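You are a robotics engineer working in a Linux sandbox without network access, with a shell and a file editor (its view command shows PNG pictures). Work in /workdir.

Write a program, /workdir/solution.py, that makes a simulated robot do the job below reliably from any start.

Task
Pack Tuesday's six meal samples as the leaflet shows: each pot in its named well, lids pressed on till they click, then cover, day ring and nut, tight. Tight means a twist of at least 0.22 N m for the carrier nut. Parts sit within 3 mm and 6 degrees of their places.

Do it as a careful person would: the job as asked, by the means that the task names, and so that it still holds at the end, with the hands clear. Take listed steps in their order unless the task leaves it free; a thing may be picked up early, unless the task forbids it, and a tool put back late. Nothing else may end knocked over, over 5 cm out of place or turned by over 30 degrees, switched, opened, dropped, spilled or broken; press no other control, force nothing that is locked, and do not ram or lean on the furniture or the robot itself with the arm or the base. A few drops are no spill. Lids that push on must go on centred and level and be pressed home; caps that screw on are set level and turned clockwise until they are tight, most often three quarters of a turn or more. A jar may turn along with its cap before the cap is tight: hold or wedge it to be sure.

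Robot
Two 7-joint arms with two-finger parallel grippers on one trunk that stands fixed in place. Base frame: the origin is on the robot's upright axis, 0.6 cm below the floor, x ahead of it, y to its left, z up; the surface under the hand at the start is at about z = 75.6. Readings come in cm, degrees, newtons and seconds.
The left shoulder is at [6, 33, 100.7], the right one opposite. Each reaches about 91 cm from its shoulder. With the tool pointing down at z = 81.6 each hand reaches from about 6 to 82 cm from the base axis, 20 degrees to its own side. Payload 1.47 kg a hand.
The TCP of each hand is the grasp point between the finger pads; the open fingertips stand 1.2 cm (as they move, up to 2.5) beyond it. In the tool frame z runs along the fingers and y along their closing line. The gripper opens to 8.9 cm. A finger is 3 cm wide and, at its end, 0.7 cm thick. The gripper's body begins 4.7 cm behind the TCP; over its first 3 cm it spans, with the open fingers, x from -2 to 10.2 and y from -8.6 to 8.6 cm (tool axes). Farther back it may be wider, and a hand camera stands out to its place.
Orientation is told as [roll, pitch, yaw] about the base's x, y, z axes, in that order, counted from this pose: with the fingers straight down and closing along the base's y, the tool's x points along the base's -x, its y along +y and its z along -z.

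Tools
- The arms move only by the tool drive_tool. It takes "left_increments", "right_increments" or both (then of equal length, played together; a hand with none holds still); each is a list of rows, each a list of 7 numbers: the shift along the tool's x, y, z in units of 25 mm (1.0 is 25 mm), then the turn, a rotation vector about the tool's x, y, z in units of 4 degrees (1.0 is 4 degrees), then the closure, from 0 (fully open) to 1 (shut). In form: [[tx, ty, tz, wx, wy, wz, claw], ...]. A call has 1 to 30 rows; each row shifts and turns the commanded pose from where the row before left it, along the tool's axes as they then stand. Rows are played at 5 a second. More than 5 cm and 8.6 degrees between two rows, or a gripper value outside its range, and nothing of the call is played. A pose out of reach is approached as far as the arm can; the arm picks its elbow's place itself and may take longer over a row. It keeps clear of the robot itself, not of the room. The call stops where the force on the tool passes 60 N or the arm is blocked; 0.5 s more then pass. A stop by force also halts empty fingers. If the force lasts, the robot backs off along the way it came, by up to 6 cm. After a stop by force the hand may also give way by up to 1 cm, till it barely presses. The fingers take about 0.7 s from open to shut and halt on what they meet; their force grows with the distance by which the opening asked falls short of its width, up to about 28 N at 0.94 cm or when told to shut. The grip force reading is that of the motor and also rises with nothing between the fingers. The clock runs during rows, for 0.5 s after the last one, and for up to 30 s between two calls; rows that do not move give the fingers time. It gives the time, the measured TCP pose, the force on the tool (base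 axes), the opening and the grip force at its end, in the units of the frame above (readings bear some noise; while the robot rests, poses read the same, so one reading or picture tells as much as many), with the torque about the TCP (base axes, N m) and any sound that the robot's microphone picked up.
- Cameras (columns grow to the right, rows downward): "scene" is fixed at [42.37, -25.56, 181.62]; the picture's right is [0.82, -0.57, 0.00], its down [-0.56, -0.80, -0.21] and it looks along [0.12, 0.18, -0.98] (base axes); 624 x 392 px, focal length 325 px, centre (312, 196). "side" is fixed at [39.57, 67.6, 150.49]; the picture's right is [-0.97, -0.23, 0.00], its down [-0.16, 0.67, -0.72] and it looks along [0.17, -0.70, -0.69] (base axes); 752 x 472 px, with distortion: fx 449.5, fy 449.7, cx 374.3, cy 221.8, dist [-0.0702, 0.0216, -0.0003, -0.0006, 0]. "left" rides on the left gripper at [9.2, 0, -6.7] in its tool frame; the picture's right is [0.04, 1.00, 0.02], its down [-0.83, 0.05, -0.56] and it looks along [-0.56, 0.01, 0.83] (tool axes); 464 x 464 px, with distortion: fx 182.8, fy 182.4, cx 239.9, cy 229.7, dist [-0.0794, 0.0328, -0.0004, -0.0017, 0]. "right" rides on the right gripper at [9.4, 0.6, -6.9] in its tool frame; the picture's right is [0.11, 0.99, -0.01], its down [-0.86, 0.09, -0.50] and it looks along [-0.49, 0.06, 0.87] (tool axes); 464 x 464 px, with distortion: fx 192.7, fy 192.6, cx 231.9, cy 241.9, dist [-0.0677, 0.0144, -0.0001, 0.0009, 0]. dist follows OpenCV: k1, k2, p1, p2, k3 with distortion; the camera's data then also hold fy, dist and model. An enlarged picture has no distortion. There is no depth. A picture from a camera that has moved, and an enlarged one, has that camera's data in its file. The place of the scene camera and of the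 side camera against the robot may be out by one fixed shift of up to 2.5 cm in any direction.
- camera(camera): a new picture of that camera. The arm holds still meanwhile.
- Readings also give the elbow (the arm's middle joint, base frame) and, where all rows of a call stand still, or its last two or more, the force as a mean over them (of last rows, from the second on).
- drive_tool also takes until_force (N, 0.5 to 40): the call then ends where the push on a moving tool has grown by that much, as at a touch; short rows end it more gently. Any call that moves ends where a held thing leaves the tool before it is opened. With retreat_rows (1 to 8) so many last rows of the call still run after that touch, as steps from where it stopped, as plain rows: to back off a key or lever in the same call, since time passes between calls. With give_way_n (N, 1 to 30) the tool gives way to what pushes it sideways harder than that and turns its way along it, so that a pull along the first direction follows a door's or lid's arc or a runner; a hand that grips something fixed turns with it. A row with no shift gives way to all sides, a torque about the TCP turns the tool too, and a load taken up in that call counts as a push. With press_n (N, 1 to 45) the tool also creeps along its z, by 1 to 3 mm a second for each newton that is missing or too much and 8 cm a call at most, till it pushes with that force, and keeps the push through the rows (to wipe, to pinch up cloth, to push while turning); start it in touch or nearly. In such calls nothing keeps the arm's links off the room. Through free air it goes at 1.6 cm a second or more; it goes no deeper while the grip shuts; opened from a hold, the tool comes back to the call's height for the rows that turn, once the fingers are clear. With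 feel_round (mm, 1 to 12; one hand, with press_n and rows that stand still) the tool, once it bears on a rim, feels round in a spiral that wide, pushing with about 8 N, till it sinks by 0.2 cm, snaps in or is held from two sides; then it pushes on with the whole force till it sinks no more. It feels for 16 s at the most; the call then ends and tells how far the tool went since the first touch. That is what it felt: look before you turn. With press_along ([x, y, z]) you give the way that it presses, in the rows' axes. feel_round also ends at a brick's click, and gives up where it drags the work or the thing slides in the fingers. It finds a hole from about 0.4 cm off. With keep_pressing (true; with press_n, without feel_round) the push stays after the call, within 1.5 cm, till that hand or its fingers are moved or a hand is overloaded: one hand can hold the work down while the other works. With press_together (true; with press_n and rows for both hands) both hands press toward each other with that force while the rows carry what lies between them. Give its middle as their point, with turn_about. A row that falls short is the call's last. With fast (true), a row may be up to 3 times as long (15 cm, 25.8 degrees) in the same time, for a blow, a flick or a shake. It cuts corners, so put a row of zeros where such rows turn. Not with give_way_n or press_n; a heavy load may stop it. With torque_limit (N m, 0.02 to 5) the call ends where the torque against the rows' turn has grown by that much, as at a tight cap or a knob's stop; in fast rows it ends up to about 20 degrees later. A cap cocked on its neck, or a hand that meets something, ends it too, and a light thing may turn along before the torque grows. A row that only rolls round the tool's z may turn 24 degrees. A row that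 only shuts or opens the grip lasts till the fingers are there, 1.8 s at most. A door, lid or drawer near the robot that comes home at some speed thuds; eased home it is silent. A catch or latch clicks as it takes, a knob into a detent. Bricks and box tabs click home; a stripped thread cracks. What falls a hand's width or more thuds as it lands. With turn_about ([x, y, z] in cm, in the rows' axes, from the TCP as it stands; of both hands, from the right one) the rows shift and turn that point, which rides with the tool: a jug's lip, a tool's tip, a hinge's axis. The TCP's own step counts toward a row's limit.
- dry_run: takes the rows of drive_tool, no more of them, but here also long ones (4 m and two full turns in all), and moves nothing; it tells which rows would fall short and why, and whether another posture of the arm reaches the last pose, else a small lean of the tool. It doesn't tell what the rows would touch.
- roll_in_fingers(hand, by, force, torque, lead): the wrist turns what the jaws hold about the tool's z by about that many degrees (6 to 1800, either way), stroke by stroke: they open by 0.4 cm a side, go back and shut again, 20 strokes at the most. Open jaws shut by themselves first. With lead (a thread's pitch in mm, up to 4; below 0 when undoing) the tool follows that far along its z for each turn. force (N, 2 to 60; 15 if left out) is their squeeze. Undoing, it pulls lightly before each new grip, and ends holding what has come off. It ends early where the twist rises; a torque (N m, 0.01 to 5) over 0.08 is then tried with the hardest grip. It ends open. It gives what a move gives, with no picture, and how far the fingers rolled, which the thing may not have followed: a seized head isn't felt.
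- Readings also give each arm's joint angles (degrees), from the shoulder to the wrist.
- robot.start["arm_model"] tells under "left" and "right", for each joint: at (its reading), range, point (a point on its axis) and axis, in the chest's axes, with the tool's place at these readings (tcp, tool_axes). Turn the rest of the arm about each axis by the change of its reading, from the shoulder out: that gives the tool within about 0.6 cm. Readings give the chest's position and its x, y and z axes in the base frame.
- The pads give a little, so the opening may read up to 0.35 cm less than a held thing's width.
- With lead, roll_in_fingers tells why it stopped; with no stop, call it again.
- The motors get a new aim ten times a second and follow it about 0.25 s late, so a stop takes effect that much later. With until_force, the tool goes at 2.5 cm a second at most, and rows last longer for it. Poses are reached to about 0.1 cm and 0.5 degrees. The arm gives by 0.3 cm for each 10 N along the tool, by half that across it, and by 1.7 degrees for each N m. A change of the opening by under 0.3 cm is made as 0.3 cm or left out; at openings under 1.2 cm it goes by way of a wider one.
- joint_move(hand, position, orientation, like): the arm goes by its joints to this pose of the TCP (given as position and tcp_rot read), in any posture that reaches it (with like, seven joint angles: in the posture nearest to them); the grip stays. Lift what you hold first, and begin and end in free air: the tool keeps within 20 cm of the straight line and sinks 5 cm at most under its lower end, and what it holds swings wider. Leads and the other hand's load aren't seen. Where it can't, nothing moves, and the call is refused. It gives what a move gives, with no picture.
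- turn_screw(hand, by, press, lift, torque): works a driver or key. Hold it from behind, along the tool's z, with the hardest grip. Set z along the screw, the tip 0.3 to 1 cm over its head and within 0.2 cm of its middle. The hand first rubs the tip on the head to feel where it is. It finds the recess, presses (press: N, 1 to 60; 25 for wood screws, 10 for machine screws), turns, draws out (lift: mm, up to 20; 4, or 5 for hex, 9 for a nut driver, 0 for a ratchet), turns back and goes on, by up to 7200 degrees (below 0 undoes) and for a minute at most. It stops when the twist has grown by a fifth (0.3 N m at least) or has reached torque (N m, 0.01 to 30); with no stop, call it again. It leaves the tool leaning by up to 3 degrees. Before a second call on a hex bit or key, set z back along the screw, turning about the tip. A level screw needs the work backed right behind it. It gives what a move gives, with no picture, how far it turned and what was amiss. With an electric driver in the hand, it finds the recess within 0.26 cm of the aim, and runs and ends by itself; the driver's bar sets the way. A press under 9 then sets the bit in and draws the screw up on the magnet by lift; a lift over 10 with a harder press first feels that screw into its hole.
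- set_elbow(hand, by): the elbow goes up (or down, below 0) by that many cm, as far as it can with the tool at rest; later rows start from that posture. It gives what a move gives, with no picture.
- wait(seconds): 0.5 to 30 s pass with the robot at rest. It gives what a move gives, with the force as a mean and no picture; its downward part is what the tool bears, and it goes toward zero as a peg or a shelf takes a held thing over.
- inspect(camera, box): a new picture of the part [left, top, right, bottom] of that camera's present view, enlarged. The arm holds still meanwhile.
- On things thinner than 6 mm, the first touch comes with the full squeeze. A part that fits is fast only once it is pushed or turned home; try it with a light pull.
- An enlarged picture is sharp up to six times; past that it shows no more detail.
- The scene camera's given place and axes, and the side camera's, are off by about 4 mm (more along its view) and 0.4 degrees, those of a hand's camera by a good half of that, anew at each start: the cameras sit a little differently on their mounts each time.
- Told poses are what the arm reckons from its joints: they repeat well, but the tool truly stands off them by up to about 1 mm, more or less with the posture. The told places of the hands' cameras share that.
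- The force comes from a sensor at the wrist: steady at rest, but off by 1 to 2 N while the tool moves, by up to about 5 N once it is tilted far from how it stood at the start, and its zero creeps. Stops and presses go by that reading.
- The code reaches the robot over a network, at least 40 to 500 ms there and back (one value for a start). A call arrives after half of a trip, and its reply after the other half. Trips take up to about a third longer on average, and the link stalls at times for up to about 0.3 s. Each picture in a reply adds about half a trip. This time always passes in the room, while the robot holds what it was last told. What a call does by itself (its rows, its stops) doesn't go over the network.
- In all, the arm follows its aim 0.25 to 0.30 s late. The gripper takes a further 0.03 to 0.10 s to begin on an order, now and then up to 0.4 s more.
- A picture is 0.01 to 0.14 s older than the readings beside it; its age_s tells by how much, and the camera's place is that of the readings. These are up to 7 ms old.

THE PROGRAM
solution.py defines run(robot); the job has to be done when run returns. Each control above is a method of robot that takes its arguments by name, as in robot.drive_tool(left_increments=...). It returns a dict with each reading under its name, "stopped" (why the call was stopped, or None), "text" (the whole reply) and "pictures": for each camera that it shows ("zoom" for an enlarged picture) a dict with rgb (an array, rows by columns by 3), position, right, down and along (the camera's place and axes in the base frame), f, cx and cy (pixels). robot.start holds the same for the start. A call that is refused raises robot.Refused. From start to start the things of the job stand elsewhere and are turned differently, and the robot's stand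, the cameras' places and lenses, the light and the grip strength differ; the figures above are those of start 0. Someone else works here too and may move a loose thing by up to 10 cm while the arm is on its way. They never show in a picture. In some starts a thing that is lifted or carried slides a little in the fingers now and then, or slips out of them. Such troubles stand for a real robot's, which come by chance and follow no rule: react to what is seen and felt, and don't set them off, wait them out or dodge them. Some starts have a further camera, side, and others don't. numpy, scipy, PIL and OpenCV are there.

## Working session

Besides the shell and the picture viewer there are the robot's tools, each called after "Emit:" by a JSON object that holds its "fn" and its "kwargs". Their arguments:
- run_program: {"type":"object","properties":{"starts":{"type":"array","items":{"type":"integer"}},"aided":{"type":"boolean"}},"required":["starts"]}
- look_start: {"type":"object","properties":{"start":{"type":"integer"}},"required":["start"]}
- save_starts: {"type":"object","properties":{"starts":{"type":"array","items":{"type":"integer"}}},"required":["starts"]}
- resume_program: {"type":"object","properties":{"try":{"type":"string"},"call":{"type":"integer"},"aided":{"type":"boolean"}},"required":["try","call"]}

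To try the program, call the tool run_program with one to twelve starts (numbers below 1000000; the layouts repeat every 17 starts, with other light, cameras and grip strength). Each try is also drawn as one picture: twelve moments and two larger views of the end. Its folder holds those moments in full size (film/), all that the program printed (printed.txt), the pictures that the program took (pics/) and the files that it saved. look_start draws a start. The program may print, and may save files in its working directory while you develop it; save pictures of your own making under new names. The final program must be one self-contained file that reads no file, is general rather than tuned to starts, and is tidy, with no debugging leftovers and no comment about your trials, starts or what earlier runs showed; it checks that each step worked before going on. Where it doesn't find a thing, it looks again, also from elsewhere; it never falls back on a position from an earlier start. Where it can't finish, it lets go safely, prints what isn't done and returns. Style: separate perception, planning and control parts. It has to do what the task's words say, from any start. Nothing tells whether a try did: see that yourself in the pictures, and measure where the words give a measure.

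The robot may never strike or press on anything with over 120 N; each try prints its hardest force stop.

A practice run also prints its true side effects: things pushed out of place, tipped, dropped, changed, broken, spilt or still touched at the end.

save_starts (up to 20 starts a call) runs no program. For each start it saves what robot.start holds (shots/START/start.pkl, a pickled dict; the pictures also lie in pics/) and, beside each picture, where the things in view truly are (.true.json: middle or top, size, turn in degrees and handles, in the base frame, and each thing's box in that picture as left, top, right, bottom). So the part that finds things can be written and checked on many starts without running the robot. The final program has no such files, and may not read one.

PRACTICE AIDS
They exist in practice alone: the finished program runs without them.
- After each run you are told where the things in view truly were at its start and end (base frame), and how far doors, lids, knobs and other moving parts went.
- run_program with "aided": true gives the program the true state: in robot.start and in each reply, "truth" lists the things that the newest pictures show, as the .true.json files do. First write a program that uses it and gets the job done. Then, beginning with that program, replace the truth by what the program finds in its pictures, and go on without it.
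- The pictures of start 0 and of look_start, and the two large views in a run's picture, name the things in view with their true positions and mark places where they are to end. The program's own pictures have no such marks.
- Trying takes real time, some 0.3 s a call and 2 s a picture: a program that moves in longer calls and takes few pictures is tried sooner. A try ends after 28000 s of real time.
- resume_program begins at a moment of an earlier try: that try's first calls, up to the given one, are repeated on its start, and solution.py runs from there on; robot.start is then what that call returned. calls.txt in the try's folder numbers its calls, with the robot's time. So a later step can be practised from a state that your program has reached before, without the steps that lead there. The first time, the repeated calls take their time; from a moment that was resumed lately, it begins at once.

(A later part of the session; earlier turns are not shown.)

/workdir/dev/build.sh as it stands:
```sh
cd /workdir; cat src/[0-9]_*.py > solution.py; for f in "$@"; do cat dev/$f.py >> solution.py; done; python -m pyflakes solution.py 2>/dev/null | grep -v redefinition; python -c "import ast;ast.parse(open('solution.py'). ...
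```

```bash
cd /workdir && cat src/4_plan.py
```

```text
# ======================================================================================
# Planning
# ======================================================================================

FINGERS_DOWN = np.diag([-1.0, 1.0, -1.0])
FULL_OPENING = 8.9
FINGER_HALF_WIDTH = 1.6


def tool_axes(yaw, tilt=0.0):
    """The tool turned about the vertical, its fingers tilted away from its camera."""
    return Rotation.from_euler("yz", [-tilt, yaw], degrees=True).as_matrix() @ FINGERS_DOWN


def swing(start, end):
    """The least turn that takes one direction to another, as a rotation vector."""
    return unit(np.cross(start, end)) * angle_between(start, end)


def tip_length(opening):
    """How far the fingertips stand beyond the TCP; the fingers swing on links."""
    return np.sqrt(5.5 ** 2 - (opening / 2 - 0.9) ** 2) - 3.02


@dataclass
class Pose:
    position: np.ndarray
    axes: np.ndarray

    def moved(self, shift, turn=np.eye(3), pivot=np.zeros(3)):
        return Pose(turn @ (self.position - pivot) + pivot + shift, turn @ self.axes)

    def raised(self, height):
        return self.moved(UP * height)

    def to_base(self, part):
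        return part.moved(self.position, self.axes)

    def to_tool(self, part):
        return part.moved(-self.position, self.axes.T, self.position)


def hand_outline(opening, held=None):
    """Points on the hand and on what it holds, in tool axes, each with its margin."""
    tip, half = tip_length(opening), opening / 2
    across = np.linspace(-FINGER_HALF_WIDTH, FINGER_HALF_WIDTH, 5)
    points = []
    for back, thick in ((0.0, 0.7), (0.9, 1.2), (1.9, 1.3), (3.0, 1.35), (4.0, 1.5)):
        points.append(grid(across, (-half - thick, -half, half, half + thick), [tip - back], [0.0]))
    elbow = np.interp(opening, (0, 5, 8.9), (5.4, 7.3, 8.6)), np.interp(opening, (0, 5, 8.9), (-3.4, -4.6, -6.7))
    for y, z in [*np.linspace((half + 1.5, tip - 4.0), elbow, 6)[1:], (elbow[0] - 1, elbow[1] - 2)]:
        points.append(grid((-0.5, 0.5), (-y, y), [z], [0.35]))
    points += [grid(np.linspace(-2, 2, 4), np.linspace(-4.8, 4.8, 8), [-4.6], [0.6]),
               grid((-2.3, 0, 2.3), (-4.8, 0, 4.8), [-6.3], [0.6]),
               grid((-5.8, -2.5, 0.5, 3.5), (-5, 0, 5), (-8, -10, -12), [0.4]),
               grid((8, 10, 11.8), (-1.6, 0, 1.6), (-6.2, -8, -10), [0.5]),
               grid((6, 8), [0], [-11], [1.5])]
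    for back in (14.5, 17, 20, 24, 28):
        points.append(np.column_stack([5.2 * heading(np.arange(8) * 45.0) - UP * back, np.full(8, 0.5)]))
    if held is not None:
        rims = [(radius * held.scale * share, height * held.scale, ALL)
                for radius, *ends in held.shape.stack for height in ends
                for share in np.arange(1, 0, -1.5 / radius)]
        surface = rim_samples(held.base, held.axes, rims, int(6 * held.radius))[:, :3]
        points.append(np.column_stack([surface, np.zeros(len(surface))]))
    return np.vstack(points)


def hand_solids(pose, opening):
    """The fingers and the gripper's body, roughly."""
    back, tip = -pose.axes[:, 2], tip_length(opening)
    solids = [Cylinder(pose.position + 4.4 * back, back, 4.2, 24.0)]
    for side in (-1, 1):
        for x in (-0.9, 0.0, 0.9):
            base = pose.position + pose.axes @ [x, side * (opening / 2 + 0.75), tip + 0.1]
            solids.append(Cylinder(base, back, 0.85, 7.0))
        base = pose.position + pose.axes @ [0, side * (opening / 2 + 2.0), tip - 4.0]
        solids.append(Cylinder(base, back, 1.9, 6.0))
    return solids


def hand_space(pose, opening):
    """The room that the other hand leaves to this one and to its camera."""
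    camera = Cylinder(pose.position + pose.axes @ [3.0, 0.0, -8.5], pose.axes[:, 0], 3.0, 9.0)
    return [solid.shrunk(-1.0) for solid in (*hand_solids(pose, opening), camera)]


def clearances(poses, outline, solids, enough=3.0):
    """For each pose, the least gap between the outline and the solids, up to `enough`."""
    points = np.stack([outline[:, :3] @ pose.axes.T + pose.position for pose in poses])
    middle = points.mean((0, 1))
    extent = np.linalg.norm(points - middle, axis=2).max() + enough + outline[:, 3].max()
    gaps = np.full(len(poses), enough)
    for solid in solids:
        if solid.distance(middle) < extent:
            gaps = np.minimum(gaps, (solid.distance(points) - outline[:, 3]).min(1))
    return gaps


class Arm:
    """What an arm can reach, and the ways on which it goes."""
    TOOL_LENGTH, WRIST_OFFSET, STRETCH, FOLD = 24.7, 7.6, 63.0, 17.0
    SPIN_MARGIN = 18.0

    def __init__(self, side):
        self.side = side
        self.sign = 1 if side == "left" else -1
        self.shoulder = np.array([6.0, 33.0 * self.sign, 100.7])
        self.rest = Pose(np.array([33.0, 50.0 * self.sign, 100.0]), tool_axes(85 * self.sign))
        self.favoured_spin = 70.0
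        self.other_at_rest = Cylinder(np.array([32.0, -46.0 * self.sign, 60.0]), UP, 11.0, 80.0)

    def spin(self, pose):
        """How far the wrist is turned, from 0 to 360; both ends lie just past its stops."""
        upright = rotation(swing(pose.axes[:, 2], -UP)) @ pose.axes
        return self.sign * (bearing(-upright[:, 0]) - bearing(pose.position - self.shoulder)) % 360

    def pose_at(self, position, spin, lean=np.zeros(3)):
        yaw = bearing(position - self.shoulder) + self.sign * spin
        return Pose(position, rotation(lean) @ tool_axes(yaw))

    def spare_reach(self, pose):
        """About how many cm the pose lies within the arm's limits."""
        along = pose.axes[:, 2]
        wrist = pose.position - self.TOOL_LENGTH * along - self.shoulder
        span = np.hypot(np.linalg.norm(np.cross(wrist, along)) - self.WRIST_OFFSET, wrist @ along)
        turn = 180 - self.SPIN_MARGIN - abs(self.spin(pose) - 180)
        return min(self.STRETCH - span, span - self.FOLD, turn / 3)

    def between(self, start, end, step, turn):
        """Poses along the straight way to `end`, on which the wrist keeps off its stops."""
        a, b = (np.r_[pose.position, self.spin(pose), swing(-UP, pose.axes[:, 2])]
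                for pose in (start, end))
        sweep = np.degrees(level_distance(a, b) / min(
            level_distance(place, self.shoulder) for place in (a, (a + b) / 2, b)))
        angle = abs(b[3] - a[3]) + np.linalg.norm(b[4:] - a[4:]) + sweep
        count = int(max(np.linalg.norm(b[:3] - a[:3]) / step, angle / turn)) + 1
        return [self.pose_at(c[:3], c[3], c[4:]) for c in np.linspace(a, b, count + 1)[1:]]

    def route(self, start, end, outline, solids, floor):
        """Waypoints of a short clear way: up, across with the outline above `floor`, and down."""
        def lowest(pose):
            return (outline[:, :3] @ pose.axes[2]).min() + pose.position[2]

        def length(way):
            return sum(np.linalg.norm(b.position - a.position) for a, b in itertools.pairwise(way))

        ways = []
        for height, back_start, back_end, back_middle in itertools.product(
                floor + np.array([0, 2.5, 6.5, 10, 16]), (0, 4, 9), (0, 4, 9), (0, 12)):
            a, b = (pose.moved(np.array([-back, 0, max(height - lowest(pose), 0)]))
                    for pose, back in ((start, back_start), (end, back_end)))
            way = [start, a, b, end]
            if back_middle:
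                across = self.between(a, b, 10.0, 30.0)
                way.insert(2, across[(len(across) - 1) // 2].moved(np.array([-back_middle, 0, 0])))
            ways.append(way)

        ends = clearances([start, end], outline, solids) - 0.15
        reach = min(0.0, self.spare_reach(start), self.spare_reach(end)) - 0.7
        least, best = min(0.7, *ends) - 0.2, (-np.inf, None)
        for way in sorted(ways, key=length):
            spare = np.inf
            for a, b in itertools.pairwise(way):
                wanted = min(1.5, ends[0] if a is start else np.inf, ends[1] if b is end else np.inf)
                poses = self.between(a, b, 1.5, 10.0)
                gap = clearances(poses, outline, solids).min()
                within = min(map(self.spare_reach, poses[::-4])) - reach
                spare = min(spare, gap - wanted, within) if gap > least and within > -0.8 else -np.inf
                if spare <= best[0]:
                    break
            if spare > best[0]:
                best = (spare, way[1:])
            if spare >= 0:
                break
        if best[1] is None:
            raise Setback(f"the {self.side} hand has no clear way")
        return best[1]


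FINGER_GAP = 0.4  # on each side of a part, when the fingers come down round it or let it go
LEAST_GAP = 0.1
GRASP_TILTS = (0, 10, -10, 20, -20, 28, -28, 34, 40, -45, -55)


@dataclass
class Transfer:
    """One hand's carrying of a part to a goal."""
    cost: float
    arm: Arm
    part: Part
    goal: Part
    pick: Pose
    place: Pose


def grasp_pose(part, yaw, tilt, tips):
    """A grasp across the part's axis, with the fingers' lowest corner `tips` above its underside."""
    edge = 0.8 * np.clip(tilt / 20, -1, 1)  # where the part's axis crosses the fingers' ends
    height = tips * part.scale + (FINGER_HALF_WIDTH - abs(edge)) * abs(np.sin(np.radians(tilt)))
    axes = rotation(swing(UP, part.axis)) @ tool_axes(yaw, tilt)
    return Pose(part.base + height * part.axis - axes @ [edge, 0, tip_length(part.grip_width)], axes)


def best_pose(arm, poses, outline, solids, rise):
    """The pose with most room and reach, also on the way down to it from `rise` above, and its cost."""
    spare = np.array([min(arm.spare_reach(pose), arm.spare_reach(pose.raised(rise))) for pose in poses])
    poses, spare = [pose for pose, left in zip(poses, spare) if left > 0], spare[spare > 0]
    if not poses:
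        return np.inf, None
    gaps = np.min([clearances([pose.raised(height) for pose in poses], outline, solids, 1.0)
                   for height in (0, rise)], 0)
    costs = (2 * (1.0 - gaps) ** 2 + 0.1 * np.maximum(4 - spare, 0)
             + np.abs([arm.spin(pose) - arm.favoured_spin for pose in poses]) / 250)
    costs[gaps < LEAST_GAP] = np.inf
    return costs.min(), poses[costs.argmin()]


def plan_direct(scene, arms, part, goal, rise):
    """The best way for one hand to carry the part to its goal, or None."""
    outline, solids = hand_outline(part.grip_width + 2 * FINGER_GAP), scene.obstacles([part])
    options = [(abs(tilt) / 60 + (tilt / 25) ** 2 + 0.5 * rank ** 2, tilt, tips)
               for tilt in GRASP_TILTS for rank, tips in enumerate(part.shape.tips)
               if tips + abs(tilt) / 75 < part.height / part.scale - 0.5]
    best = None
    for (cost, tilt, tips), arm in itertools.product(sorted(options), arms):
        ends = []
        for place, height in ((goal, rise), (part, hover_height(part))):
            if cost < (best.cost if best else np.inf):
                poses = [grasp_pose(place, yaw, tilt, tips) for yaw in np.arange(0, 360, 6.0)]
                extra, pose = best_pose(arm, poses, outline, [*solids, arm.other_at_rest], height)
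                cost += extra
                ends.append(pose)
        if cost < (best.cost if best else np.inf):
            best = Transfer(cost, arm, part, goal, pick=ends[1], place=ends[0])
    return best


def hover_height(part):
    """How far above its grasp a hand stops to look at a part."""
    return part.height - part.shape.tips[0] * part.scale + 2.0


def free_places(scene, arms, part):
    """Level places where the part can stand clear of all else, those that both hands reach first."""
    cart, solids = scene.cart, scene.obstacles([part])[1:]
    offsets = grid(np.arange(part.radius + 2, 30, 1.5), np.arange(-36, 37, 1.5), [0.0])
    places = cart.front + offsets @ rotation(cart.yaw * UP).T
    room = np.min([solid.distance(places + UP) for solid in solids], 0) - part.radius
    stretch = np.max([level_distance(places, arm.shoulder) for arm in arms], 0)
    costs = np.maximum(stretch, 62) - 3 * np.minimum(room, 3) + 0.1 * level_distance(places, part.base)
    chosen = []
    for index in np.argsort(costs):
        if room[index] > 1.0 and all(level_distance(places[index], other) > 3 for other in chosen):
            chosen.append(places[index])
            yield part.upright_at(scene.floor_under(places[index]))


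def plan_transfer(scene, arms, parts, goal, rise):
    """The next carry towards the goal: straight there, or to where the other hand can take over."""
    options = []
    for part in parts:
        if direct := plan_direct(scene, arms, part, goal, rise):
            options.append(direct)
            if direct.cost < 1:
                break
    if options:
        return min(options, key=lambda option: option.cost)
    for part in parts:
        for stop in itertools.islice(free_places(scene, arms, part), 12):
            later = replace(scene, loose=[other for other in scene.loose if other is not part])
            if plan_direct(later, arms, stop, goal, rise):
                if first := plan_direct(scene, arms, part, stop, hover_height(part)):
                    return first
    raise Setback(f"no hand can bring the {goal.name} to its place")


def aligned(pose, held, goal):
    """The pose nearest to this one in which the held part is at its goal."""
    part = pose.to_base(held)
    return pose.moved(goal.base - part.base, rotation(swing(part.axis, goal.axis)), part.base)


def plan_set_down(scene, arm, pose, held):
    """A free place for a part that is in the hand already, and the pose there."""
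    outline = hand_outline(held.grip_width + 2 * FINGER_GAP)
    solids = [*scene.obstacles(), arm.other_at_rest]
    for goal in itertools.islice(free_places(scene, [arm], pose.to_base(held)), 20):
        poses = [aligned(pose, held, goal).moved(0, rotation(turn * UP), goal.base)
                 for turn in range(0, 360, 15)]
        cost, place = best_pose(arm, poses, outline, solids, 3.0)
        if cost < np.inf:
            return goal, place
    raise Setback(f"there is no free place for the {held.name}")


def plan_carrier_shift(scene):
    """A short free slide for a carrier that stands too far off or too near the shelf; or None."""
    carrier, cart = scene.carrier, scene.cart

    def excess(centre):
        return np.maximum((centre - cart.front) @ heading(cart.yaw) - 24.0, centre[..., 0] - 67.5)

    shifts = grid(np.arange(-4.5, 0.1, 0.5), np.arange(-3, 3.1, 0.25), [0.0])
    shifts = shifts[np.linalg.norm(shifts, axis=1) < 4.6]
    way = carrier.on_post(-0.5) + shifts * np.linspace(0.25, 1, 4)[:, None, None]
    solids = [side for tray in scene.trays for side in tray.rim()]
    solids += scene.part_solids(scene.packed.values())
    room = np.min([solid.distance(way).min(0) for solid in [cart.shelf(), *solids]], 0)
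    costs = (3 * np.maximum(excess(carrier.centre + shifts) + 2.5, 0) + np.linalg.norm(shifts, axis=1)
             + 30 * np.maximum(Carrier.PLATE_RADIUS * carrier.scale + 0.2 - room, 0))
    shift = shifts[costs.argmin()]
    return shift if excess(carrier.centre) > 0 and shift[0] < -1 else None


def fingertips_at(arm, point, spin, lean):
    """The pose with the lowest edge of the shut fingers at this point."""
    pose = arm.pose_at(point, spin, lean)
    tips = grid((-FINGER_HALF_WIDTH, FINGER_HALF_WIDTH), (-0.7, 0.7), [tip_length(0)]) @ pose.axes.T
    return pose.moved(-tips[tips[:, 2] < tips[:, 2].min() + 0.05].mean(0))


def plan_press(scene, arms, point, present):
    """An arm and a pose to push on a point from above; the first arm stands at `present`."""
    outline, solids = hand_outline(0.0), [scene.cart.shelf(), *scene.carrier.post()]
    for lean, arm in itertools.product((0, 8, 16, 24, 32), arms):
        leaning = lean * heading(bearing(point - arm.shoulder) - 90)
        spins = sorted(range(20, 341, 10), key=lambda spin: abs(spin - arms[0].spin(present)))
        for pose in (fingertips_at(arm, point, spin, leaning) for spin in spins):
            if arm.spare_reach(pose.raised(2)) > 1.5 and clearances([pose], outline, solids) > 1.0:
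                return arm, pose
    raise Setback("no hand can press there")


@dataclass
class Screwing:
    """One hand turns the nut between two spins of its wrist; the other holds the carrier."""
    turner: Arm
    spins: tuple  # where a clockwise stroke begins and where it ends
    holder: Arm
    hold: Pose


def holding_poses(scene, arm):
    """Poses in which the shut fingers, coming from outside, bear on the plate between two wells."""
    carrier, outline, solids = scene.carrier, hand_outline(0.0), scene.obstacles()
    for gap, lean, facing in itertools.product(range(6), (26, 33), (90, 180, 270)):
        outward = carrier.yaw + 30 + 60 * gap
        point = carrier.centre + (Carrier.PLATE_RADIUS * carrier.scale - 0.55) * heading(outward)
        spin = arm.sign * (outward + facing - bearing(point - arm.shoulder)) % 360
        pose = fingertips_at(arm, point, spin, lean * heading(outward + 90))
        way = [pose.raised(0.5).moved(-back * pose.axes[:, 2]) for back in (0, 1.5, 3, 5, 7)]
        room = min(*clearances(way, outline, solids, 0.5), *clearances(way, outline, [scene.cart.shelf()]) - 2)
        if room > -0.1 and min(map(arm.spare_reach, way)) > 0.5:
            yield room, pose


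def plan_screwing(scene, arms, position, opening):
    """Shares out the work for a nut that is gripped with the TCP at this position."""
    spins, outline, options = np.arange(20, 341, 10), hand_outline(opening), []
    for turner, holder in itertools.permutations(arms):
        turning = [turner.pose_at(position, spin) for spin in spins]
        reach = turner.spare_reach(turning[9])
        for room, hold in holding_poses(scene, holder):
            apart = angle_between(*heading(bearing(np.array([hold.position, turner.shoulder]) - position)))
            solids = [scene.cart.shelf(), *(solid.shrunk(-0.8) for solid in hand_space(hold, 0.0))]
            labels, count = ndimage.label(clearances(turning, outline, solids) > 0.8)
            for label in range(1, count + 1):
                first, last = spins[labels == label][[0, -1]]
                ends = (first, min(last, first + 200))[::-turner.sign]
                merit = (min(last - first, 150) + 10 * min(reach, 5) + min(apart, 100) + 100 * room
                         - abs(holder.spin(hold) - holder.favoured_spin) / 8)
                if last - first >= 40 and reach > -1 and apart > 50:
                    options.append((merit, Screwing(turner, ends, holder, hold)))
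    if not options:
        raise Setback("the hands can't both get at the carrier to tighten the nut")
    return max(options, key=lambda option: option[0])[1]
```

```bash
cd /workdir && cat src/8_job.py
```

```text
# ======================================================================================
# The job
# ======================================================================================

@dataclass(frozen=True)
class Step:
    """A part's way into the carrier; heights are nominal and count from the top of the plate."""
    name: str
    part: str
    pot: str      # the pot whose well it goes to, or "" for the post
    entry: float  # the height of its underside at which it begins to fit in
    seat: float   # and that at which it comes to rest by itself

    def goal(self, scene):
        carrier = scene.carrier
        foot = carrier.well(self.pot) if self.pot else carrier.centre
        return Part(self.part, kind_of(self.part), carrier.scale, foot + self.seat * carrier.scale * UP)


STEPS = (*(Step(pot, pot, pot, Carrier.WELL_HEIGHT, 0.0) for pot in POTS),
         *(Step(lid_step(pot), "lid", pot, 5.9, 4.88) for pot in POTS),
         Step("cover", "cover", "", Carrier.ROD_TOP, Carrier.SHOULDER),
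         Step("day ring", "Tuesday ring", "", Carrier.ROD_TOP, 8.37),
         Step("nut", "nut", "", Carrier.ROD_TOP, 10.3))
SPARE_PARTS = ("Monday ring", "Wednesday ring")
WORK_AREA = np.array([55.0, 5.0, 76.8])  # about where the carrier is sought at first
LID_HOME, LID_FORCE = 4.7, 50.0
NUT_HOME, NUT_PITCH, HOLDING_FORCE = 9.67, 0.125, 12.0
NUT_TWISTS = (0.38, 0.33, 0.28)  # N m; the lesser ones serve where the pads slip first
ATTEMPTS = (70, 70, 130, 30, 190, 100, 250)  # the wrists' favoured spin in each attempt at a step


class Packer:
    def __init__(self, robot):
        self.robot = robot
        self.hands = [Hand(robot, "left"), Hand(robot, "right")]
        self.arms = [hand.arm for hand in self.hands]
        self.scene = None
        self.calibrated = self.surveyed = self.nut_tight = False
        self.done = []

    def hand_of(self, arm):
        return self.hands[self.arms.index(arm)]

    def other(self, hand):
        return self.hands[1 - self.hands.index(hand)]

    # ---- moving about ----

    def go(self, hand, pose):
        """Takes the hand to a pose in free air, clear of the scene and of the other hand."""
        carrier, other = self.scene.carrier, self.other(hand)
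        outline = hand_outline(hand.width, hand.held)
        if hand.held is None:
            outline = np.vstack([outline, hand_outline(hand.opening)])
        solids = [*self.scene.obstacles(), *hand_space(other.pose, other.width)]
        over_pots = carrier.table + 6.5 * carrier.scale + 1.6
        hand.travel(hand.arm.route(hand.pose, pose, outline, solids, over_pots))

    def rest(self, hand):
        if level_distance(hand.pose.position, hand.arm.rest.position) > 2:
            self.go(hand, hand.arm.rest)
            if abs(hand.joints[2]) > 30:
                hand.take_rest_posture()

    def go_alone(self, hand, pose):
        self.rest(self.other(hand))
        self.go(hand, pose)

    def view(self, hand, target, radius, spin, tilt, distance):
        """Takes the hand's camera to a viewpoint and looks at the target."""
        outline, solids = hand_outline(FULL_OPENING), [*self.scene.obstacles(), hand.arm.other_at_rest]
        spin += abs(hand.arm.favoured_spin - ATTEMPTS[0]) / 4
        poses = [hand.viewpoint(target, spin, tilt, distance).moved(np.array([-back, 0, back / 2]))
                 for back in range(0, 16, 2)]
        hand.opening = FULL_OPENING
        self.go_alone(hand, poses[clearances(poses, outline, solids, 2.5).argmax()])
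        return hand.look(target, radius)

    # ---- finding things ----

    def first_sight(self):
        """A rough place of the carrier, from whichever camera shows it."""
        def pictures():
            yield from (hand.lens for hand in self.hands)
            yield self.robot.camera(camera="scene")["pictures"]["scene"]
            for across, hand in itertools.product((10, 28), self.hands):
                hand.travel([hand.arm.pose_at(np.array([42, across * hand.arm.sign, 112.0]), 35)])
                picture = self.robot.camera(camera=hand.side)["pictures"][hand.side]
                hand.travel([hand.arm.rest])
                yield picture

        for picture in pictures():
            if carrier := sight_carrier(View(picture), WORK_AREA, 34):
                return carrier
        raise Setback("no camera shows the carrier")

    def circle_carrier(self, hand):
        """Three views of the empty carrier from different sides, and what they make of it."""
        views, sightings = [], []
        for radius, spin, tilt, distance in ((20, 100, 0, 38), (13, 160, -10, 27), (12.5, 35, 22, 28)):
            middle = self.scene.carrier.centre
            views.append(self.view(hand, middle, radius, spin, tilt, distance))
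            sightings.append(sight_carrier(views[-1], middle, radius + 5))
            if sightings[-1] is None:
                raise Setback(f"the {hand.side} camera doesn't show the carrier")
            self.scene.carrier = sightings[0]
        self.scene.carrier = triangulate_carrier(views, sightings)
        return views

    def touch_plate(self, hand):
        """The height of the carrier's plate, felt on the floor of a well."""
        carrier = self.scene.carrier
        poses = [fingertips_at(hand.arm, well, spin, np.zeros(3))
                 for well in carrier.wells() for spin in range(20, 341, 10)]
        cost, pose = best_pose(hand.arm, poses, hand_outline(0.0) + [0, 0, 0, 1.0],
                               [self.scene.cart.shelf(), *carrier.post()], 5.0)
        if cost == np.inf:
            raise Setback("no well is in reach")
        hand.set_fingers(0.0)
        self.go(hand, pose.raised(4.5))
        if hand.feel(pose.raised(-2.5), 4.0, 0.2):
            raise Setback("the fingers didn't meet the carrier's plate")
        height = hand.pose.position[2] - tip_length(0.0)
        hand.shift(5 * UP)
        return height

    def calibrate(self):
        """Measures the empty carrier and, by it, how each hand's camera sits on its mount."""
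        for hand in self.hands:
            hand.take_rest_posture()
        carrier = self.first_sight()
        self.scene = Scene(carrier, Cart(carrier.on_post(-Carrier.PLATE_HEIGHT) - [24, 0, 0], 0.0))
        height, all_views, carriers = None, [], []
        for hand in sorted(self.hands, key=lambda hand: level_distance(hand.arm.shoulder, carrier.centre)):
            views = self.circle_carrier(hand)
            height = height or self.touch_plate(hand)
            self.scene.carrier = at_height(self.scene.carrier, views[0], height)
            views += [self.view(hand, self.scene.carrier.centre, 11, spin, 0, 16) for spin in (40, 120)]
            self.scene.carrier, fit = calibrate_camera(views, self.scene.carrier)
            carriers.append(self.scene.carrier)
            if (fit.support < 0.78 or np.abs(fit.values[-6:]).max() > 1.2
                    or level_distance(carriers[0].centre, carriers[-1].centre) > 0.6):
                raise Setback("the views of the carrier don't agree")
            hand.mount_error = fit.values[-6:]
            all_views += [view.corrected(hand.mount_error) for view in views]
        carrier = replace(carriers[-1], scale=np.mean([carrier.scale for carrier in carriers]))
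        self.scene.carrier = replace(carrier, names=name_wells(all_views, carrier))
        self.calibrated = True

    def survey(self):
        """Looks over the whole cart and finds the carrier, the trays and every loose part anew."""
        hands = sorted(self.hands, key=lambda hand: -level_distance(hand.pose.position, hand.arm.rest.position))
        views = []
        for hand, spin in itertools.product(hands, (80, 140)):
            views.append(self.view(hand, self.scene.carrier.centre, 22, spin, 0, 40))
            if found := find_assembly(views[-1], replace(self.scene, loose=[])):
                self.scene = replace(found, loose=self.scene.loose)
                break
        else:
            raise Setback("the carrier isn't to be seen")

        carrier, trays, fronts, backs = self.scene.carrier, [], [], []
        for hand in hands:
            def beside(x, y, z=0.0):
                return carrier.on_post(-Carrier.PLATE_HEIGHT) + [x, y * hand.arm.sign, z]

            backs.append(self.view(hand, beside(15, 17, 9), 18, 25, 35, 38))
            fronts.append(self.view(hand, beside(-14, 10), 22, 80, 0, 36))
            above = [self.view(hand, beside(-1, 26), 25, spin, 0, 41) for spin in (135, 45)]
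            score, tray = find_tray([*above, fronts[-1]], beside(0, 26), carrier.scale)
            trays += [tray] if score > 0.35 else []
            views += above
        cart = find_cart(fronts, backs, carrier, trays)
        self.scene = replace(self.scene, cart=cart, trays=trays, loose=[])
        wanted = [step.part for step in STEPS if step.name not in self.scene.packed]
        find_parts(views + fronts + backs, self.scene, [*wanted, *SPARE_PARTS])
        self.surveyed = True

    def track_carrier(self, view, blockers=()):
        """Brings the belief about the carrier in line with a close view."""
        scene, fit = fit_assembly([view], self.scene, 0.6, blockers)
        if fit.support < CLEAR_ASSEMBLY:
            raise Setback("the carrier isn't where it was")
        self.scene = scene

    # ---- handling parts ----

    def pick(self, hand, transfer):
        part, rise = transfer.part, hover_height(transfer.part)
        hand.opening = min(part.grip_width + 2 * FINGER_GAP, FULL_OPENING)
        self.go_alone(hand, transfer.pick.raised(rise))
        view = hand.look([part.base, part.top], part.radius + 1.0)
        standing = part.lean < 1 and abs(part.base - self.scene.floor_under(part.base))[2] < 0.3
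        seen, fit = fit_part([view], part, STANDING if standing else UNSETTLED, 0.6, self.scene.things([part]))
        if fit.support < CLEAR_FIT or level_distance(seen.base, part.base) > 0.8:
            raise Setback(f"the {part.name} isn't where it was")
        grasp = transfer.pick.moved(seen.base - part.base, seen.axes @ part.axes.T, part.base)
        if not (hand.feel(grasp.raised(rise - 1.5)) and hand.feel(grasp, 5.0, 0.4)):
            raise Setback(f"the fingers met something on their way down to the {part.name}")
        hand.grip(seen)
        self.scene.loose.remove(part)
        hand.shift(rise * UP)

    def check_grasp(self, hand, view):
        """Measures how the held part sits in the fingers now."""
        part = hand.pose.to_base(hand.held)
        seen, fit = fit_part([view], part, IN_HAND, 0.5, axes=hand.pose.axes)
        if fit.support < CLEAR_FIT:
            raise Setback(f"the {part.name} doesn't sit in the fingers as it did")
        hand.held = hand.pose.to_tool(seen)
        return seen

    def lower(self, hand, goal, depth):
        """Lowers the held part onto its goal, the last `depth` cm straight down; gives what is left."""
        pose = aligned(hand.pose, hand.held, goal)
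        if hand.feel(pose.raised(depth + 0.6), 6.0):
            hand.feel(pose.raised(-0.25), 6.0, 0.25, by=pose.raised(depth + 0.3))
        return hand.pose.to_base(hand.held).base[2] - goal.base[2]

    def release(self, hand):
        """Takes the push off the held part, lets it go and rises clear of it."""
        part = hand.pose.to_base(hand.held)
        if hand.force[2] > 3:
            hand.shift(0.06 * (hand.force[2] - 1.5) * UP)
        hand.let_go()
        hand.shift(hover_height(part) * UP)
        return part

    def set_down(self, hand, goal, place):
        self.go(hand, place.raised(3.0))
        held = hand.pose.to_base(hand.held)
        self.check_grasp(hand, hand.look([held.base, held.top], held.radius + 1.0))
        if self.lower(hand, goal, 0.5) > 0.8:
            raise Setback(f"something lies where the {goal.name} was to be set down")
        self.release(hand)
        self.scene.loose.append(goal)

    def insert(self, hand, step, place, rise):
        """Puts the held part into the carrier, looking at both just before."""
        depth = (step.entry - step.seat) * self.scene.carrier.scale
        self.go(hand, place.raised(rise))
        for _ in range(3):
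            held, goal = hand.pose.to_base(hand.held), step.goal(self.scene)
            view = hand.look([held.top, goal.base + 5 * hand.facing], held.radius + 2.5)
            self.track_carrier(view, self.check_grasp(hand, view).solids())
            goal = step.goal(self.scene)
            left = self.lower(hand, goal, depth)
            if abs(left - depth) < 0.4:
                hand.feel_round()
                left = hand.pose.to_base(hand.held).base[2] - goal.base[2]
            if left < max(0.35, depth - 1.2):
                self.release(hand)
                return
            hand.shift((rise - left + 0.4) * UP)
        raise Setback(f"the {step.part} stops {left:.1f} cm above its seat")

    def check_seat(self, hand, step):
        """Tells whether the part is at its seat; it counts as packed only if it sits right."""
        goal = step.goal(self.scene)
        view = hand.look([goal.top, goal.base + 5 * hand.facing], goal.radius + 3.0)
        self.track_carrier(view, goal.solids())
        goal = step.goal(self.scene)
        cores = [solid.shrunk(0.2) for solid in self.scene.things()]
        _, seated_fit = fit_part([view], goal, SEATED, 0.2, cores)
        askew, askew_fit = fit_part([view], goal, UNSETTLED, 0.8, cores)
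        if seated_fit.support > max(CLEAR_FIT, askew_fit.support - 0.12):
            self.scene.packed[step.name] = goal
        elif askew_fit.support > CLEAR_FIT:
            self.scene.loose.append(askew)
        return max(seated_fit.support, askew_fit.support) > CLEAR_FIT

    def look_at_seat(self, step):
        """A part that is missing from the cart may have been left in its seat, or fallen into it."""
        needed = sum(later.part == step.part and later.name not in self.scene.packed for later in STEPS)
        found = sum(part.name == step.part for part in self.scene.loose)
        if step.name not in self.scene.packed and found < needed:
            goal = step.goal(self.scene)
            if transfer := plan_direct(self.scene, self.arms, goal, goal, hover_height(goal)):
                hand = self.hand_of(transfer.arm)
                hand.opening = FULL_OPENING
                self.go_alone(hand, transfer.place.raised(hover_height(goal) + 4))
                self.check_seat(hand, step)

    def bring(self, step):
        """One carry towards the step's seat."""
        goal = step.goal(self.scene)
        parts = sorted((part for part in self.scene.loose if part.name == step.part),
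                       key=lambda part: level_distance(part.base, goal.base))
        if not parts:
            raise Setback(f"the {step.part} isn't to be seen")
        rise = (step.entry - step.seat) * goal.scale + 2.0
        transfer = plan_transfer(self.scene, self.arms, parts, goal, rise)
        hand = self.hand_of(transfer.arm)
        self.pick(hand, transfer)
        if transfer.goal is goal:
            self.insert(hand, step, transfer.place, rise)
            if not self.check_seat(hand, step):
                raise Setback(f"the {step.part} isn't at its seat")
        else:
            self.set_down(hand, transfer.goal, transfer.place)

    def draw_carrier_near(self):
        """Slides the carrier by its post, if it has been pushed to where the hands can't work on it."""
        carrier, shift = self.scene.carrier, plan_carrier_shift(self.scene)
        knob = Part("post", "nut", carrier.scale, carrier.on_post(NUT_HOME))
        if shift is None or not (transfer := plan_direct(self.scene, self.arms, knob, knob, 3.5)):
            return
        hand = self.hand_of(transfer.arm)
        opening = hand.opening = knob.grip_width + 2 * FINGER_GAP
        self.go_alone(hand, transfer.pick.raised(3.5))
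        self.track_carrier(hand.look(knob.base, 9.0))
        if not hand.feel(transfer.pick.moved(self.scene.carrier.centre - carrier.centre)):
            raise Setback("the fingers met something on their way down to the post")
        hand.set_fingers(0.0)
        start = hand.pose.position
        hand.feel(hand.pose.moved(shift), 15.0, 0.3)
        self.scene = self.scene.with_carrier_moved((hand.pose.position - start) * [1, 1, 0], 0.0)
        hand.set_fingers(opening)
        hand.shift(3.5 * UP)
        self.track_carrier(hand.look(knob.base + shift, 9.0))

    def lids_home(self):
        """Whether as many lids have clicked as are on the pots."""
        lids = sum(part.kind == "lid" for part in self.scene.packed.values())
        return sum(hand.clicks for hand in self.hands) >= lids

    def press_lid(self, step):
        """Pushes on the lid's middle, harder and harder, until it clicks."""
        lid = self.scene.packed[step.name]
        hands = sorted(self.hands, key=lambda hand: level_distance(hand.pose.position, lid.base))
        arm, pose = plan_press(self.scene, [hand.arm for hand in hands], lid.top, hands[0].pose)
        hand = self.hand_of(arm)
        hand.opening = 0.0
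        self.go_alone(hand, pose.raised(1.8))
        hand.set_fingers(0.0)
        self.track_carrier(hand.look(lid.top + 5 * hand.facing, 7.0))
        if hand.feel(pose.raised(-1.2), 4.0, 0.3):
            raise Setback(f"the fingers didn't meet the {step.name}")
        hand.shift(-hand.push_down(LID_FORCE, self.lids_home) + 2.5 * UP)
        if not self.lids_home():
            del self.scene.packed[step.name]
            raise Setback(f"the {step.name} didn't click")
        lid = self.scene.packed[step.name]
        self.scene.packed[step.name] = lid.moved((LID_HOME - step.seat) * lid.scale * UP)

    def hold_carrier(self, hand, pose):
        """Bears down on the carrier's plate, so that the carrier can't turn along with the nut."""
        if hand.feel(pose.raised(0.5)):
            hand.feel(pose.raised(-1.0), 4.0, 0.3)
        if np.linalg.norm(hand.pose.position - pose.position) > 0.85:
            raise Setback("the fingers didn't come to rest on the carrier's plate")
        hand.push_down(HOLDING_FORCE)

    def tighten_nut(self):
        """Screws the nut down with one hand while the other holds the carrier."""
        nut = self.scene.packed["nut"]
        opening = nut.grip_width + 1.4
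        position = grasp_pose(nut, 0, 0, 0.55).position
        plan = plan_screwing(self.scene, self.arms, position, opening)
        turner, holder = self.hand_of(plan.turner), self.hand_of(plan.holder)
        above = plan.turner.pose_at(position, np.mean(plan.spins)).raised(3.5)
        turner.opening, holder.opening = opening, 0.0
        self.go_alone(turner, above)
        if not self.nut_tight:
            self.sight_nut(turner)
            self.go(holder, plan.hold.moved(-7 * plan.hold.axes[:, 2]))
            self.hold_carrier(holder, plan.hold.moved((self.sight_nut(turner).base - nut.base) * [1, 1, 0]))
            start = plan.turner.pose_at(position + self.sight_nut(turner).base - nut.base, plan.spins[0])
            turner.travel([start.raised(3.0)])
            if not (turner.feel(start.raised(1.8)) and turner.feel(start)):
                raise Setback("the fingers met something on their way down to the nut")
            self.nut_tight = self.screw(turner, holder, abs(plan.spins[1] - plan.spins[0]), opening)
            turner.shift(3.5 * UP)
            turner.travel([above])
            holder.back_off(8.0)
            self.rest(holder)
        short = self.sight_nut(turner).base[2] - self.scene.carrier.on_post(NUT_HOME)[2]
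        if short > 0.28 or not self.nut_tight:
            self.nut_tight = False
            raise Setback(f"the nut isn't tight; it stands {short:.1f} cm above the day ring")

    def sight_nut(self, hand):
        """The nut on its thread, as the hand above it sees it."""
        view = hand.look(self.scene.packed["nut"].base, 9.0)
        self.track_carrier(view, hand_solids(self.other(hand).pose, self.other(hand).width))
        nut, fit = fit_part([view], self.scene.packed["nut"], ON_THREAD, 0.6)
        if fit.support < CLEAR_FIT:
            del self.scene.packed["nut"]
            raise Setback("the nut isn't on the post")
        self.scene.packed["nut"] = nut
        return nut

    def screw(self, turner, holder, sweep, opening):
        """Runs the nut down stroke by stroke, then tightens it; tells whether it took the twist."""
        lead = -NUT_PITCH * self.scene.carrier.scale * sweep / 360 * UP
        first_spin, lowest = turner.arm.spin(turner.pose), turner.pose.position[2] - 0.7
        for _ in range(int(9 * 360 / sweep)):
            turner.set_fingers(0.0)
            yielding = 0.01 * turner.force * [1, 1, 0]
            free = turner.roll(sweep, 8.0, yielding + lead * (turner.pose.position[2] > lowest),
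                               torque_limit=0.09)
            yielding = 0.01 * turner.force * [1, 1, 0]
            turner.set_fingers(opening)
            turner.roll(-abs(turner.arm.spin(turner.pose) - first_spin), 8.0, yielding)
            if not free:
                break
        holder.push_down(HOLDING_FORCE)  # a stop takes the push off both hands
        for twist in NUT_TWISTS:
            tight = turner.twist(twist, 39)
            turner.set_fingers(opening)
            if tight:
                return True
            turner.roll(-abs(turner.arm.spin(turner.pose) - first_spin), 8.0)
        return False

    # ---- the order of things ----

    def do(self, step):
        if not self.surveyed:
            self.make_safe()
            if not self.calibrated:
                self.calibrate()
            self.survey()
            self.look_at_seat(step)
            self.draw_carrier_near()
        for _ in range(5):
            if step.name not in self.scene.packed:
                self.bring(step)
        if step.name not in self.scene.packed:
            raise Setback(f"the {step.part} doesn't stay in its seat")
        if step.part == "lid":
            self.press_lid(step)
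        if step.part == "nut":
            self.tighten_nut()
        if not self.lids_home():
            raise Setback("a lid has come loose")

    def make_safe(self):
        """Empties the hands and draws them back from what they touch."""
        for hand in self.hands:
            if hand.held is not None:
                try:
                    self.set_down(hand, *plan_set_down(self.scene, hand.arm, hand.pose, hand.held))
                except Setback as setback:
                    print(f"setting down: {setback}")
            if hand.held is not None:
                hand.feel(hand.pose.raised(self.scene.carrier.table - hand.pose.position[2]))
            if hand.width > hand.opening + 0.3:
                hand.let_go()
            if self.scene and hand.pose.position[2] < self.scene.carrier.table + 15:
                hand.back_off(4.0)

    def attempt(self, action, *arguments):
        """Tries an action, looking at everything anew after each setback; tells whether it worked."""
        for spin in ATTEMPTS:
            for arm in self.arms:
                arm.favoured_spin = spin
            try:
                action(*arguments)
                return True
            except (Setback, self.robot.Refused) as setback:
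                print(f"Setback: {setback}.")
                self.surveyed = False
        return False

    def withdraw(self):
        self.make_safe()
        for hand in self.hands if self.scene else ():
            self.rest(hand)

    def pack(self):
        for step in STEPS[len(self.done):]:
            if not self.attempt(self.do, step):
                break
            self.done.append(step)
        self.attempt(self.withdraw)


def run(robot):
    packer = Packer(robot)
    packer.pack()
    left = [step.name for step in STEPS if step not in packer.done]
    print("Not done: " + ", ".join(left) if left else "All is packed and the nut is tight.")
```

```bash
cd /workdir && cat dev/debug.py dev/nut.py dev/L.sh dev/resume.py; grep -h '!!' runs/022_*/log.txt | cut -c1-200; cat runs/022_*/printed.txt | cut -c1-200
```

```text
# ---------------- development logging only ----------------
import sys as _sys, pickle as _pk, time as _time, builtins as _b
_LOG=open('log.txt','w',buffering=1);_N=[0];_T=[0];_CALL=[0]
np.set_printoptions(suppress=True,precision=2,linewidth=250)
def _log(*a):_b.print('%3d %5.0f'%(_CALL[0],_T[0]),*a,file=_LOG)
def print(*a):_log('!!',*a);_b.print('%.0f'%_T[0],*a)
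def _who(n=2):
    f=_sys._getframe(n);o=[]
    while f and len(o)<3:
        if not f.f_code.co_name.startswith(('_','<')) and f.f_code.co_name not in('play','go','go_alone'):o.append(f.f_code.co_name)
        f=f.f_back
    return '<'.join(o[:2])
_read=Hand.read
def _r(s,r):
    _read(s,r);_T[0]=r.get('t',0)
    extra=[l[:110] for l in r.get('text','').split('\n') if not l.startswith(('left_','right_','chest','t:')) and 'joints allow' not in l]
    _log(s.side[0],_who(),s.pose.position,'F',s.force,'Tz',s.torque[2],'w',s.width,'q',s.joints.astype(int),*extra[:3])
Hand.read=_r
def _draw(name,views,samples,blockers):
    ims=[]
    for v in views[:4]:
        im=np.ascontiguousarray(v.picture['rgb'][:,:,::-1])
        for u in v.project(samples[visible_rims(v,samples,blockers),:3]):cv2.circle(im,(int(u[0]),int(u[1])),1,(255,255,0),-1)
        ims.append(im)
    cv2.imwrite(name+'.jpg',np.hstack(ims))
def _plain(o):
    if isinstance(o,(list,tuple)):return type(o)(map(_plain,o))
    if isinstance(o,dict):return {k:_plain(v) for k,v in o.items() if k!='blurred'}
    if type(o).__name__ in('View','Part','Scene','Carrier','Cart','Tray','Cylinder','Box','Pose'):return dict(_cls=type(o).__name__,**_plain(vars(o)))
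    return o
def _dump(name,*a):_pk.dump(_plain(a),open(name+'.pkl','wb'))
_fp=fit_part
def fit_part(views,part,spread,search,blockers=(),axes=np.eye(3)):
    p,f=_fp(views,part,spread,search,blockers,axes);w=_sys._getframe(1).f_code.co_name
    if w in('pick','check_grasp','check_seat','sight_nut'):
        n='%03d_%s%s'%(_CALL[0],w,'_free' if spread is UNSETTLED else '');_draw(n,views,p.rims(),blockers);_dump(n,views,part,spread,search,blockers,axes)
        _log('FIT',w,part.name,f.values,'sup %.2f'%f.support,f.count,p.base)
    return p,f
_fa=fit_assembly
def fit_assembly(views,scene,search,blockers=()):
    s,f=_fa(views,scene,search,blockers);n='%03d_asm'%_CALL[0]
    _draw(n,views,np.vstack([s.carrier.rims(),*(p.rims() for p in s.packed.values())]),[*blockers,*(x.shrunk(.2) for x in s.part_solids())]);_dump(n,views,scene,search,blockers)
    _log('ASM',_who(),f.values,'sup %.2f'%f.support,f.count,s.carrier.centre,'%.1f'%s.carrier.yaw);return s,f
_cc=calibrate_camera
def calibrate_camera(*a):
    _dump('%03d_cal'%_CALL[0],*a);c,f=_cc(*a);_log('CAL',c.centre,'%.1f %.3f'%(c.yaw,c.scale),f.values[-6:],'sup %.2f'%f.support);return c,f
_fps=find_parts
def find_parts(views,scene,names):
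    _dump('%03d_survey'%_CALL[0],views,scene,names);r=_fps(views,scene,names)
    _log('SURVEY k %.3f'%scene.carrier.scale,scene.carrier.centre,scene.cart.front,scene.cart.yaw,len(scene.trays),len(scene.loose),'of',len(names),[(p.name,*p.base[:2].round(1).tolist()) for p in scene.loose]);return r
_pt=plan_transfer
def plan_transfer(scene,arms,parts,goal,rise):
    t=_pt(scene,arms,parts,goal,rise);_log('PLAN',goal.name,t.arm.side,'cost %.1f tilt %.0f spins %.0f %.0f'%(t.cost,angle_between(t.pick.axes[:,2],-UP),t.arm.spin(t.pick),t.arm.spin(t.place)),t.part.base,t.goal.base,t.goal is goal);return t
class _Count:
    def __init__(s,r):s.r=r;s.start=r.start;s.Refused=r.Refused
    def __getattr__(s,n):
        def f(**k):
            _CALL[0]+=1;return getattr(s.r,n)(**k)
        return f
_do=Packer.do
def _d(s,step):
    _log('STEP',step.name)
    if s.scene:_dump('%03d_state'%_CALL[0],s.scene,[h.mount_error for h in s.hands],[h.opening for h in s.hands],step.name)
    return _do(s,step)
Packer.do=_d
_run=run
def run(robot):_run(_Count(robot))
_look=Hand.look
_TR={}
_cg=_Count.__getattr__
def _g(s,n):
    f=_cg(s,n)
    def h(**k):
        r=f(**k)
        for t in (r.get('truth') or []):
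            if t.get('tilt',0)>4 and n=='inspect' and _sys._getframe(2).f_code.co_name=='view':_log('TRUE',t['name'],t['centre'],'tilt',t['tilt'])
        return r
    return h
_Count.__getattr__=_g
import re,sys,glob
for f in sorted(glob.glob(f'/workdir/runs/{sys.argv[1]}/log.txt')):
    o=[]
    for l in open(f):
        m=re.search(r'F \[([^]]*)\] Tz (\S+)',l)
        if 'roll<twist' in l:o.append(m[2].replace('0.','.'))
        elif 'roll<screw' in l:
            if float(re.search(r' w (\S+)',l)[1])<3.9:o.append('STOP@'+l.split()[0] if 'stopped' in l else 's')
        elif '!!' in l and 'nut' in l:o.append('!!')
        if 'heard' in l and o:o.append(l[l.index('heard'):].strip())
    print(f.split('/')[-2],' '.join(o).replace('s ','s'))
# usage: L.sh run start pattern [from] [to]
awk -v a=${4:-0} -v b=${5:-99999} '$1>=a && $1<=b' /workdir/runs/$(printf %03d $1)_start$2/log.txt | grep -E "$3" | sed -E 's/ q \[[^]]*\]//; s/stops so far: [0-9]+//; s/ +/ /g; s/\[ /[/g; s/ \]/]/g; s/stopped in row ([0-9]+) \((left|right) hand\): the force on the tool changed.*/TOUCH \1/' | cut -c1-${W:-170}
# usage: python dev/resume.py 016_start6 273 [extra.py]  -> builds solution.py that goes on from that state
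import sys,base64,subprocess,zlib
run,call=sys.argv[1],int(sys.argv[2])
b=base64.b64encode(zlib.compress(open(f'/workdir/runs/{run}/{call:03d}_state.pkl','rb').read())).decode()
open('/workdir/dev/_res.py','w').write(f'''
import base64 as _b64, zlib as _z
def _revive(o):
    if isinstance(o,(list,tuple)):return type(o)(map(_revive,o))
    if isinstance(o,dict):
        d={{k:_revive(v) for k,v in o.items() if k!='_cls'}}
        if '_cls' not in o:return d
        x=object.__new__(globals()[o['_cls']]);x.__dict__.update(d);return x
    return o
_init=Packer.__init__
def _i(s,robot):
    _init(s,robot);_CALL[0]+={call}
    s.scene,errs,ops,name=_revive(_pk.loads(_z.decompress(_b64.b64decode("{b}"))))[:4]
    for h,e,o in zip(s.hands,errs,ops):h.mount_error,h.opening=e,o
    s.calibrated=s.surveyed=True
    s.done=list(STEPS[:[x.name for x in STEPS].index(name)])
    s.hands[0].clicks=sum(x.part=='lid' for x in s.done)
Packer.__init__=_i
''')
subprocess.run(['bash','/workdir/dev/build.sh','debug','_res',*sys.argv[3:]])
424   805 !! All is packed and the nut is tight.
390   886 !! All is packed and the nut is tight.
 69   152 !! Setback: the stew slipped out of the left hand.
413   865 !! All is packed and the nut is tight.
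422   871 !! All is packed and the nut is tight.
 94   208 !! Setback: the berries isn't where it was.
442   957 !! All is packed and the nut is tight.
103   224 !! Setback: the carrots isn't where it was.
302   652 !! Setback: the cover isn't where it was.
449  1012 !! All is packed and the nut is tight.
365   733 !! All is packed and the nut is tight.
396   920 !! All is packed and the nut is tight.
421   841 !! All is packed and the nut is tight.
 68   157 !! Setback: the stew slipped out of the left hand.
415   929 !! All is packed and the nut is tight.
805 All is packed and the nut is tight.
886 All is packed and the nut is tight.
152 Setback: the stew slipped out of the left hand.
865 All is packed and the nut is tight.
871 All is packed and the nut is tight.
208 Setback: the berries isn't where it was.
957 All is packed and the nut is tight.
224 Setback: the carrots isn't where it was.
652 Setback: the cover isn't where it was.
1012 All is packed and the nut is tight.
733 All is packed and the nut is tight.
920 All is packed and the nut is tight.
841 All is packed and the nut is tight.
157 Setback: the stew slipped out of the left hand.
929 All is packed and the nut is tight.
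```

```bash
cd /workdir && for k in 'ASM' 'FIT pick' 'FIT check_grasp' 'FIT sight_nut'; do echo "== $k"; grep "$k" runs/022_*/log.txt | sed -E 's/runs\/022_//; s/\/log.txt//' | awk '{for(i=1;i<=NF;i++) if($i=="sup") print $(i+1), $0}' | sort -n | head -7 | sed -E 's/ +/ /g' | cut -c1-150; done; echo; grep -c feel_round runs/022_*/log.txt; grep -h 'draw_carrier' runs/022_*/log.txt | cut -c1-170; grep -h SURVEY runs/022_start1/log.txt | cut -c1-120
```

```text
== ASM
0.54 start15:344 656 ASM track_carrier<sight_nut [ 0.12 0. 0.5 -0.67] sup 0.54 453 [66.09 10.05 75.91] 13.7
0.56 start15:347 667 ASM track_carrier<sight_nut [ 0. 0. 0.5 -0.01] sup 0.56 446 [66.09 10.05 75.91] 13.7
0.56 start15:353 675 ASM track_carrier<sight_nut [-0. 0. 0.51 0. ] sup 0.56 446 [66.09 10.06 75.91] 13.7
0.56 start15:420 862 ASM track_carrier<sight_nut [ 0.01 -0.02 0.48 0.09] sup 0.56 446 [66.1 10.04 75.91] 13.8
0.57 start1:177 323 ASM track_carrier<insert [-0.02 0.03 0.25 0.34] sup 0.57 401 [57.51 19.39 75.43] 47.1
0.59 start1:182 329 ASM track_carrier<check_seat [-0.04 0.04 0.21 0.08] sup 0.59 395 [57.46 19.43 75.43] 47.2
0.60 start1:161 298 ASM track_carrier<check_seat [-0.01 0.07 0.11 -0.05] sup 0.60 334 [57.45 19.47 75.43] 47.0
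== FIT pick
0.08 start32:103 224 FIT pick carrots [ 0.15 -0.04 -0. -0. -0. 0. ] sup 0.08 156 [ 65.14 -25.05 75.44]
0.15 start31: 94 208 FIT pick berries [ 0.06 0. 0. 0. -0. -0. ] sup 0.15 153 [ 54.31 -23.18 76.45]
0.22 start32:302 652 FIT pick cover [ 0.06 0.12 -0. -0. -0. 0. ] sup 0.22 135 [70.43 32.73 75.42]
0.68 start1:192 350 FIT pick lid [ 0.01 0.01 0.08 0. 0. -0. ] sup 0.68 85 [39.98 50.87 74.86]
0.75 start15:277 538 FIT pick lid [-0.1 -0.06 0.02 0. -0. -0. ] sup 0.75 86 [49.83 42.48 75.33]
0.76 start1:235 426 FIT pick lid [ 0.04 -0.18 0.1 0. 0. -0. ] sup 0.76 86 [42.55 1.76 74.83]
0.78 start1:150 281 FIT pick lid [ 0.01 0.03 0.04 0. -0. -0. ] sup 0.78 80 [41.17 40.81 74.85]
== FIT check_grasp
0.66 start10:196 418 FIT check_grasp lid [ 0.14 -0.09 0.19 0.29 -0.82 0.05] sup 0.66 78 [55.71 15.64 82.74]
0.73 start33:160 292 FIT check_grasp lid [-0.02 0. 0.1 0.15 -3.18 0. ] sup 0.73 81 [53.94 13.28 84.18]
0.77 start31:194 412 FIT check_grasp lid [-0.04 -0.01 0.11 0.2 -0.3 -0. ] sup 0.77 81 [61.06 5.57 84.84]
0.77 start32:234 516 FIT check_grasp lid [ 0. -0. 0.11 0.11 -3.66 0.02] sup 0.77 78 [61.64 14.63 83.16]
0.78 start15: 83 173 FIT check_grasp soup [-0.02 0.04 0.03 0.09 0. -0.03] sup 0.78 147 [67.72 16.52 79.11]
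0.79 start31:221 457 FIT check_grasp lid [-0.04 0.05 0.11 0.08 -0.08 -0.01] sup 0.79 82 [54.5 8.93 84.89]
0.80 start1:198 359 FIT check_grasp lid [ 0.05 -0.05 -0.1 -0.12 0.11 -0. ] sup 0.80 79 [51.05 20.89 83.03]
== FIT sight_nut
0.67 start1:423 800 FIT sight_nut nut [ 0.03 -0.07 -0.66 -0. 0. -0. ] sup 0.67 116 [56.57 18.99 84.51]
0.72 start15:420 862 FIT sight_nut nut [-0.01 -0.02 -0.68 0. -0. -0. ] sup 0.72 117 [66.12 10.05 84.69]
0.78 start31:441 951 FIT sight_nut nut [-0.01 -0.1 -0.55 -0. -0. 0. ] sup 0.78 117 [54.85 1.78 86.68]
0.79 start15:347 667 FIT sight_nut nut [ 0. 0.01 0.02 0. -0. -0. ] sup 0.79 117 [66.11 10.07 85.35]
0.79 start15:353 675 FIT sight_nut nut [ 0.01 0.02 0.02 0. -0. -0. ] sup 0.79 117 [66.13 10.09 85.37]
0.80 start1:340 589 FIT sight_nut nut [-0.04 -0.02 0.09 -0. -0. 0. ] sup 0.80 116 [56.56 19. 85.17]
0.81 start1:346 598 FIT sight_nut nut [-0.01 0.01 -0.01 -0. 0. 0. ] sup 0.81 116 [56.55 19.01 85.16]

runs/022_start1/log.txt:3
runs/022_start10/log.txt:1
runs/022_start14/log.txt:0
runs/022_start15/log.txt:0
runs/022_start31/log.txt:0
runs/022_start32/log.txt:0
runs/022_start33/log.txt:0
runs/022_start34/log.txt:0
runs/022_start35/log.txt:1
runs/022_start36/log.txt:2
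 48    97 SURVEY k 0.923 [57.47 19.57 75.43] [34.16 17.53 74.3 ] 5.0 2 17 of 17 [('cover', 59.8, 43.6), ('carrots', 49.1
```

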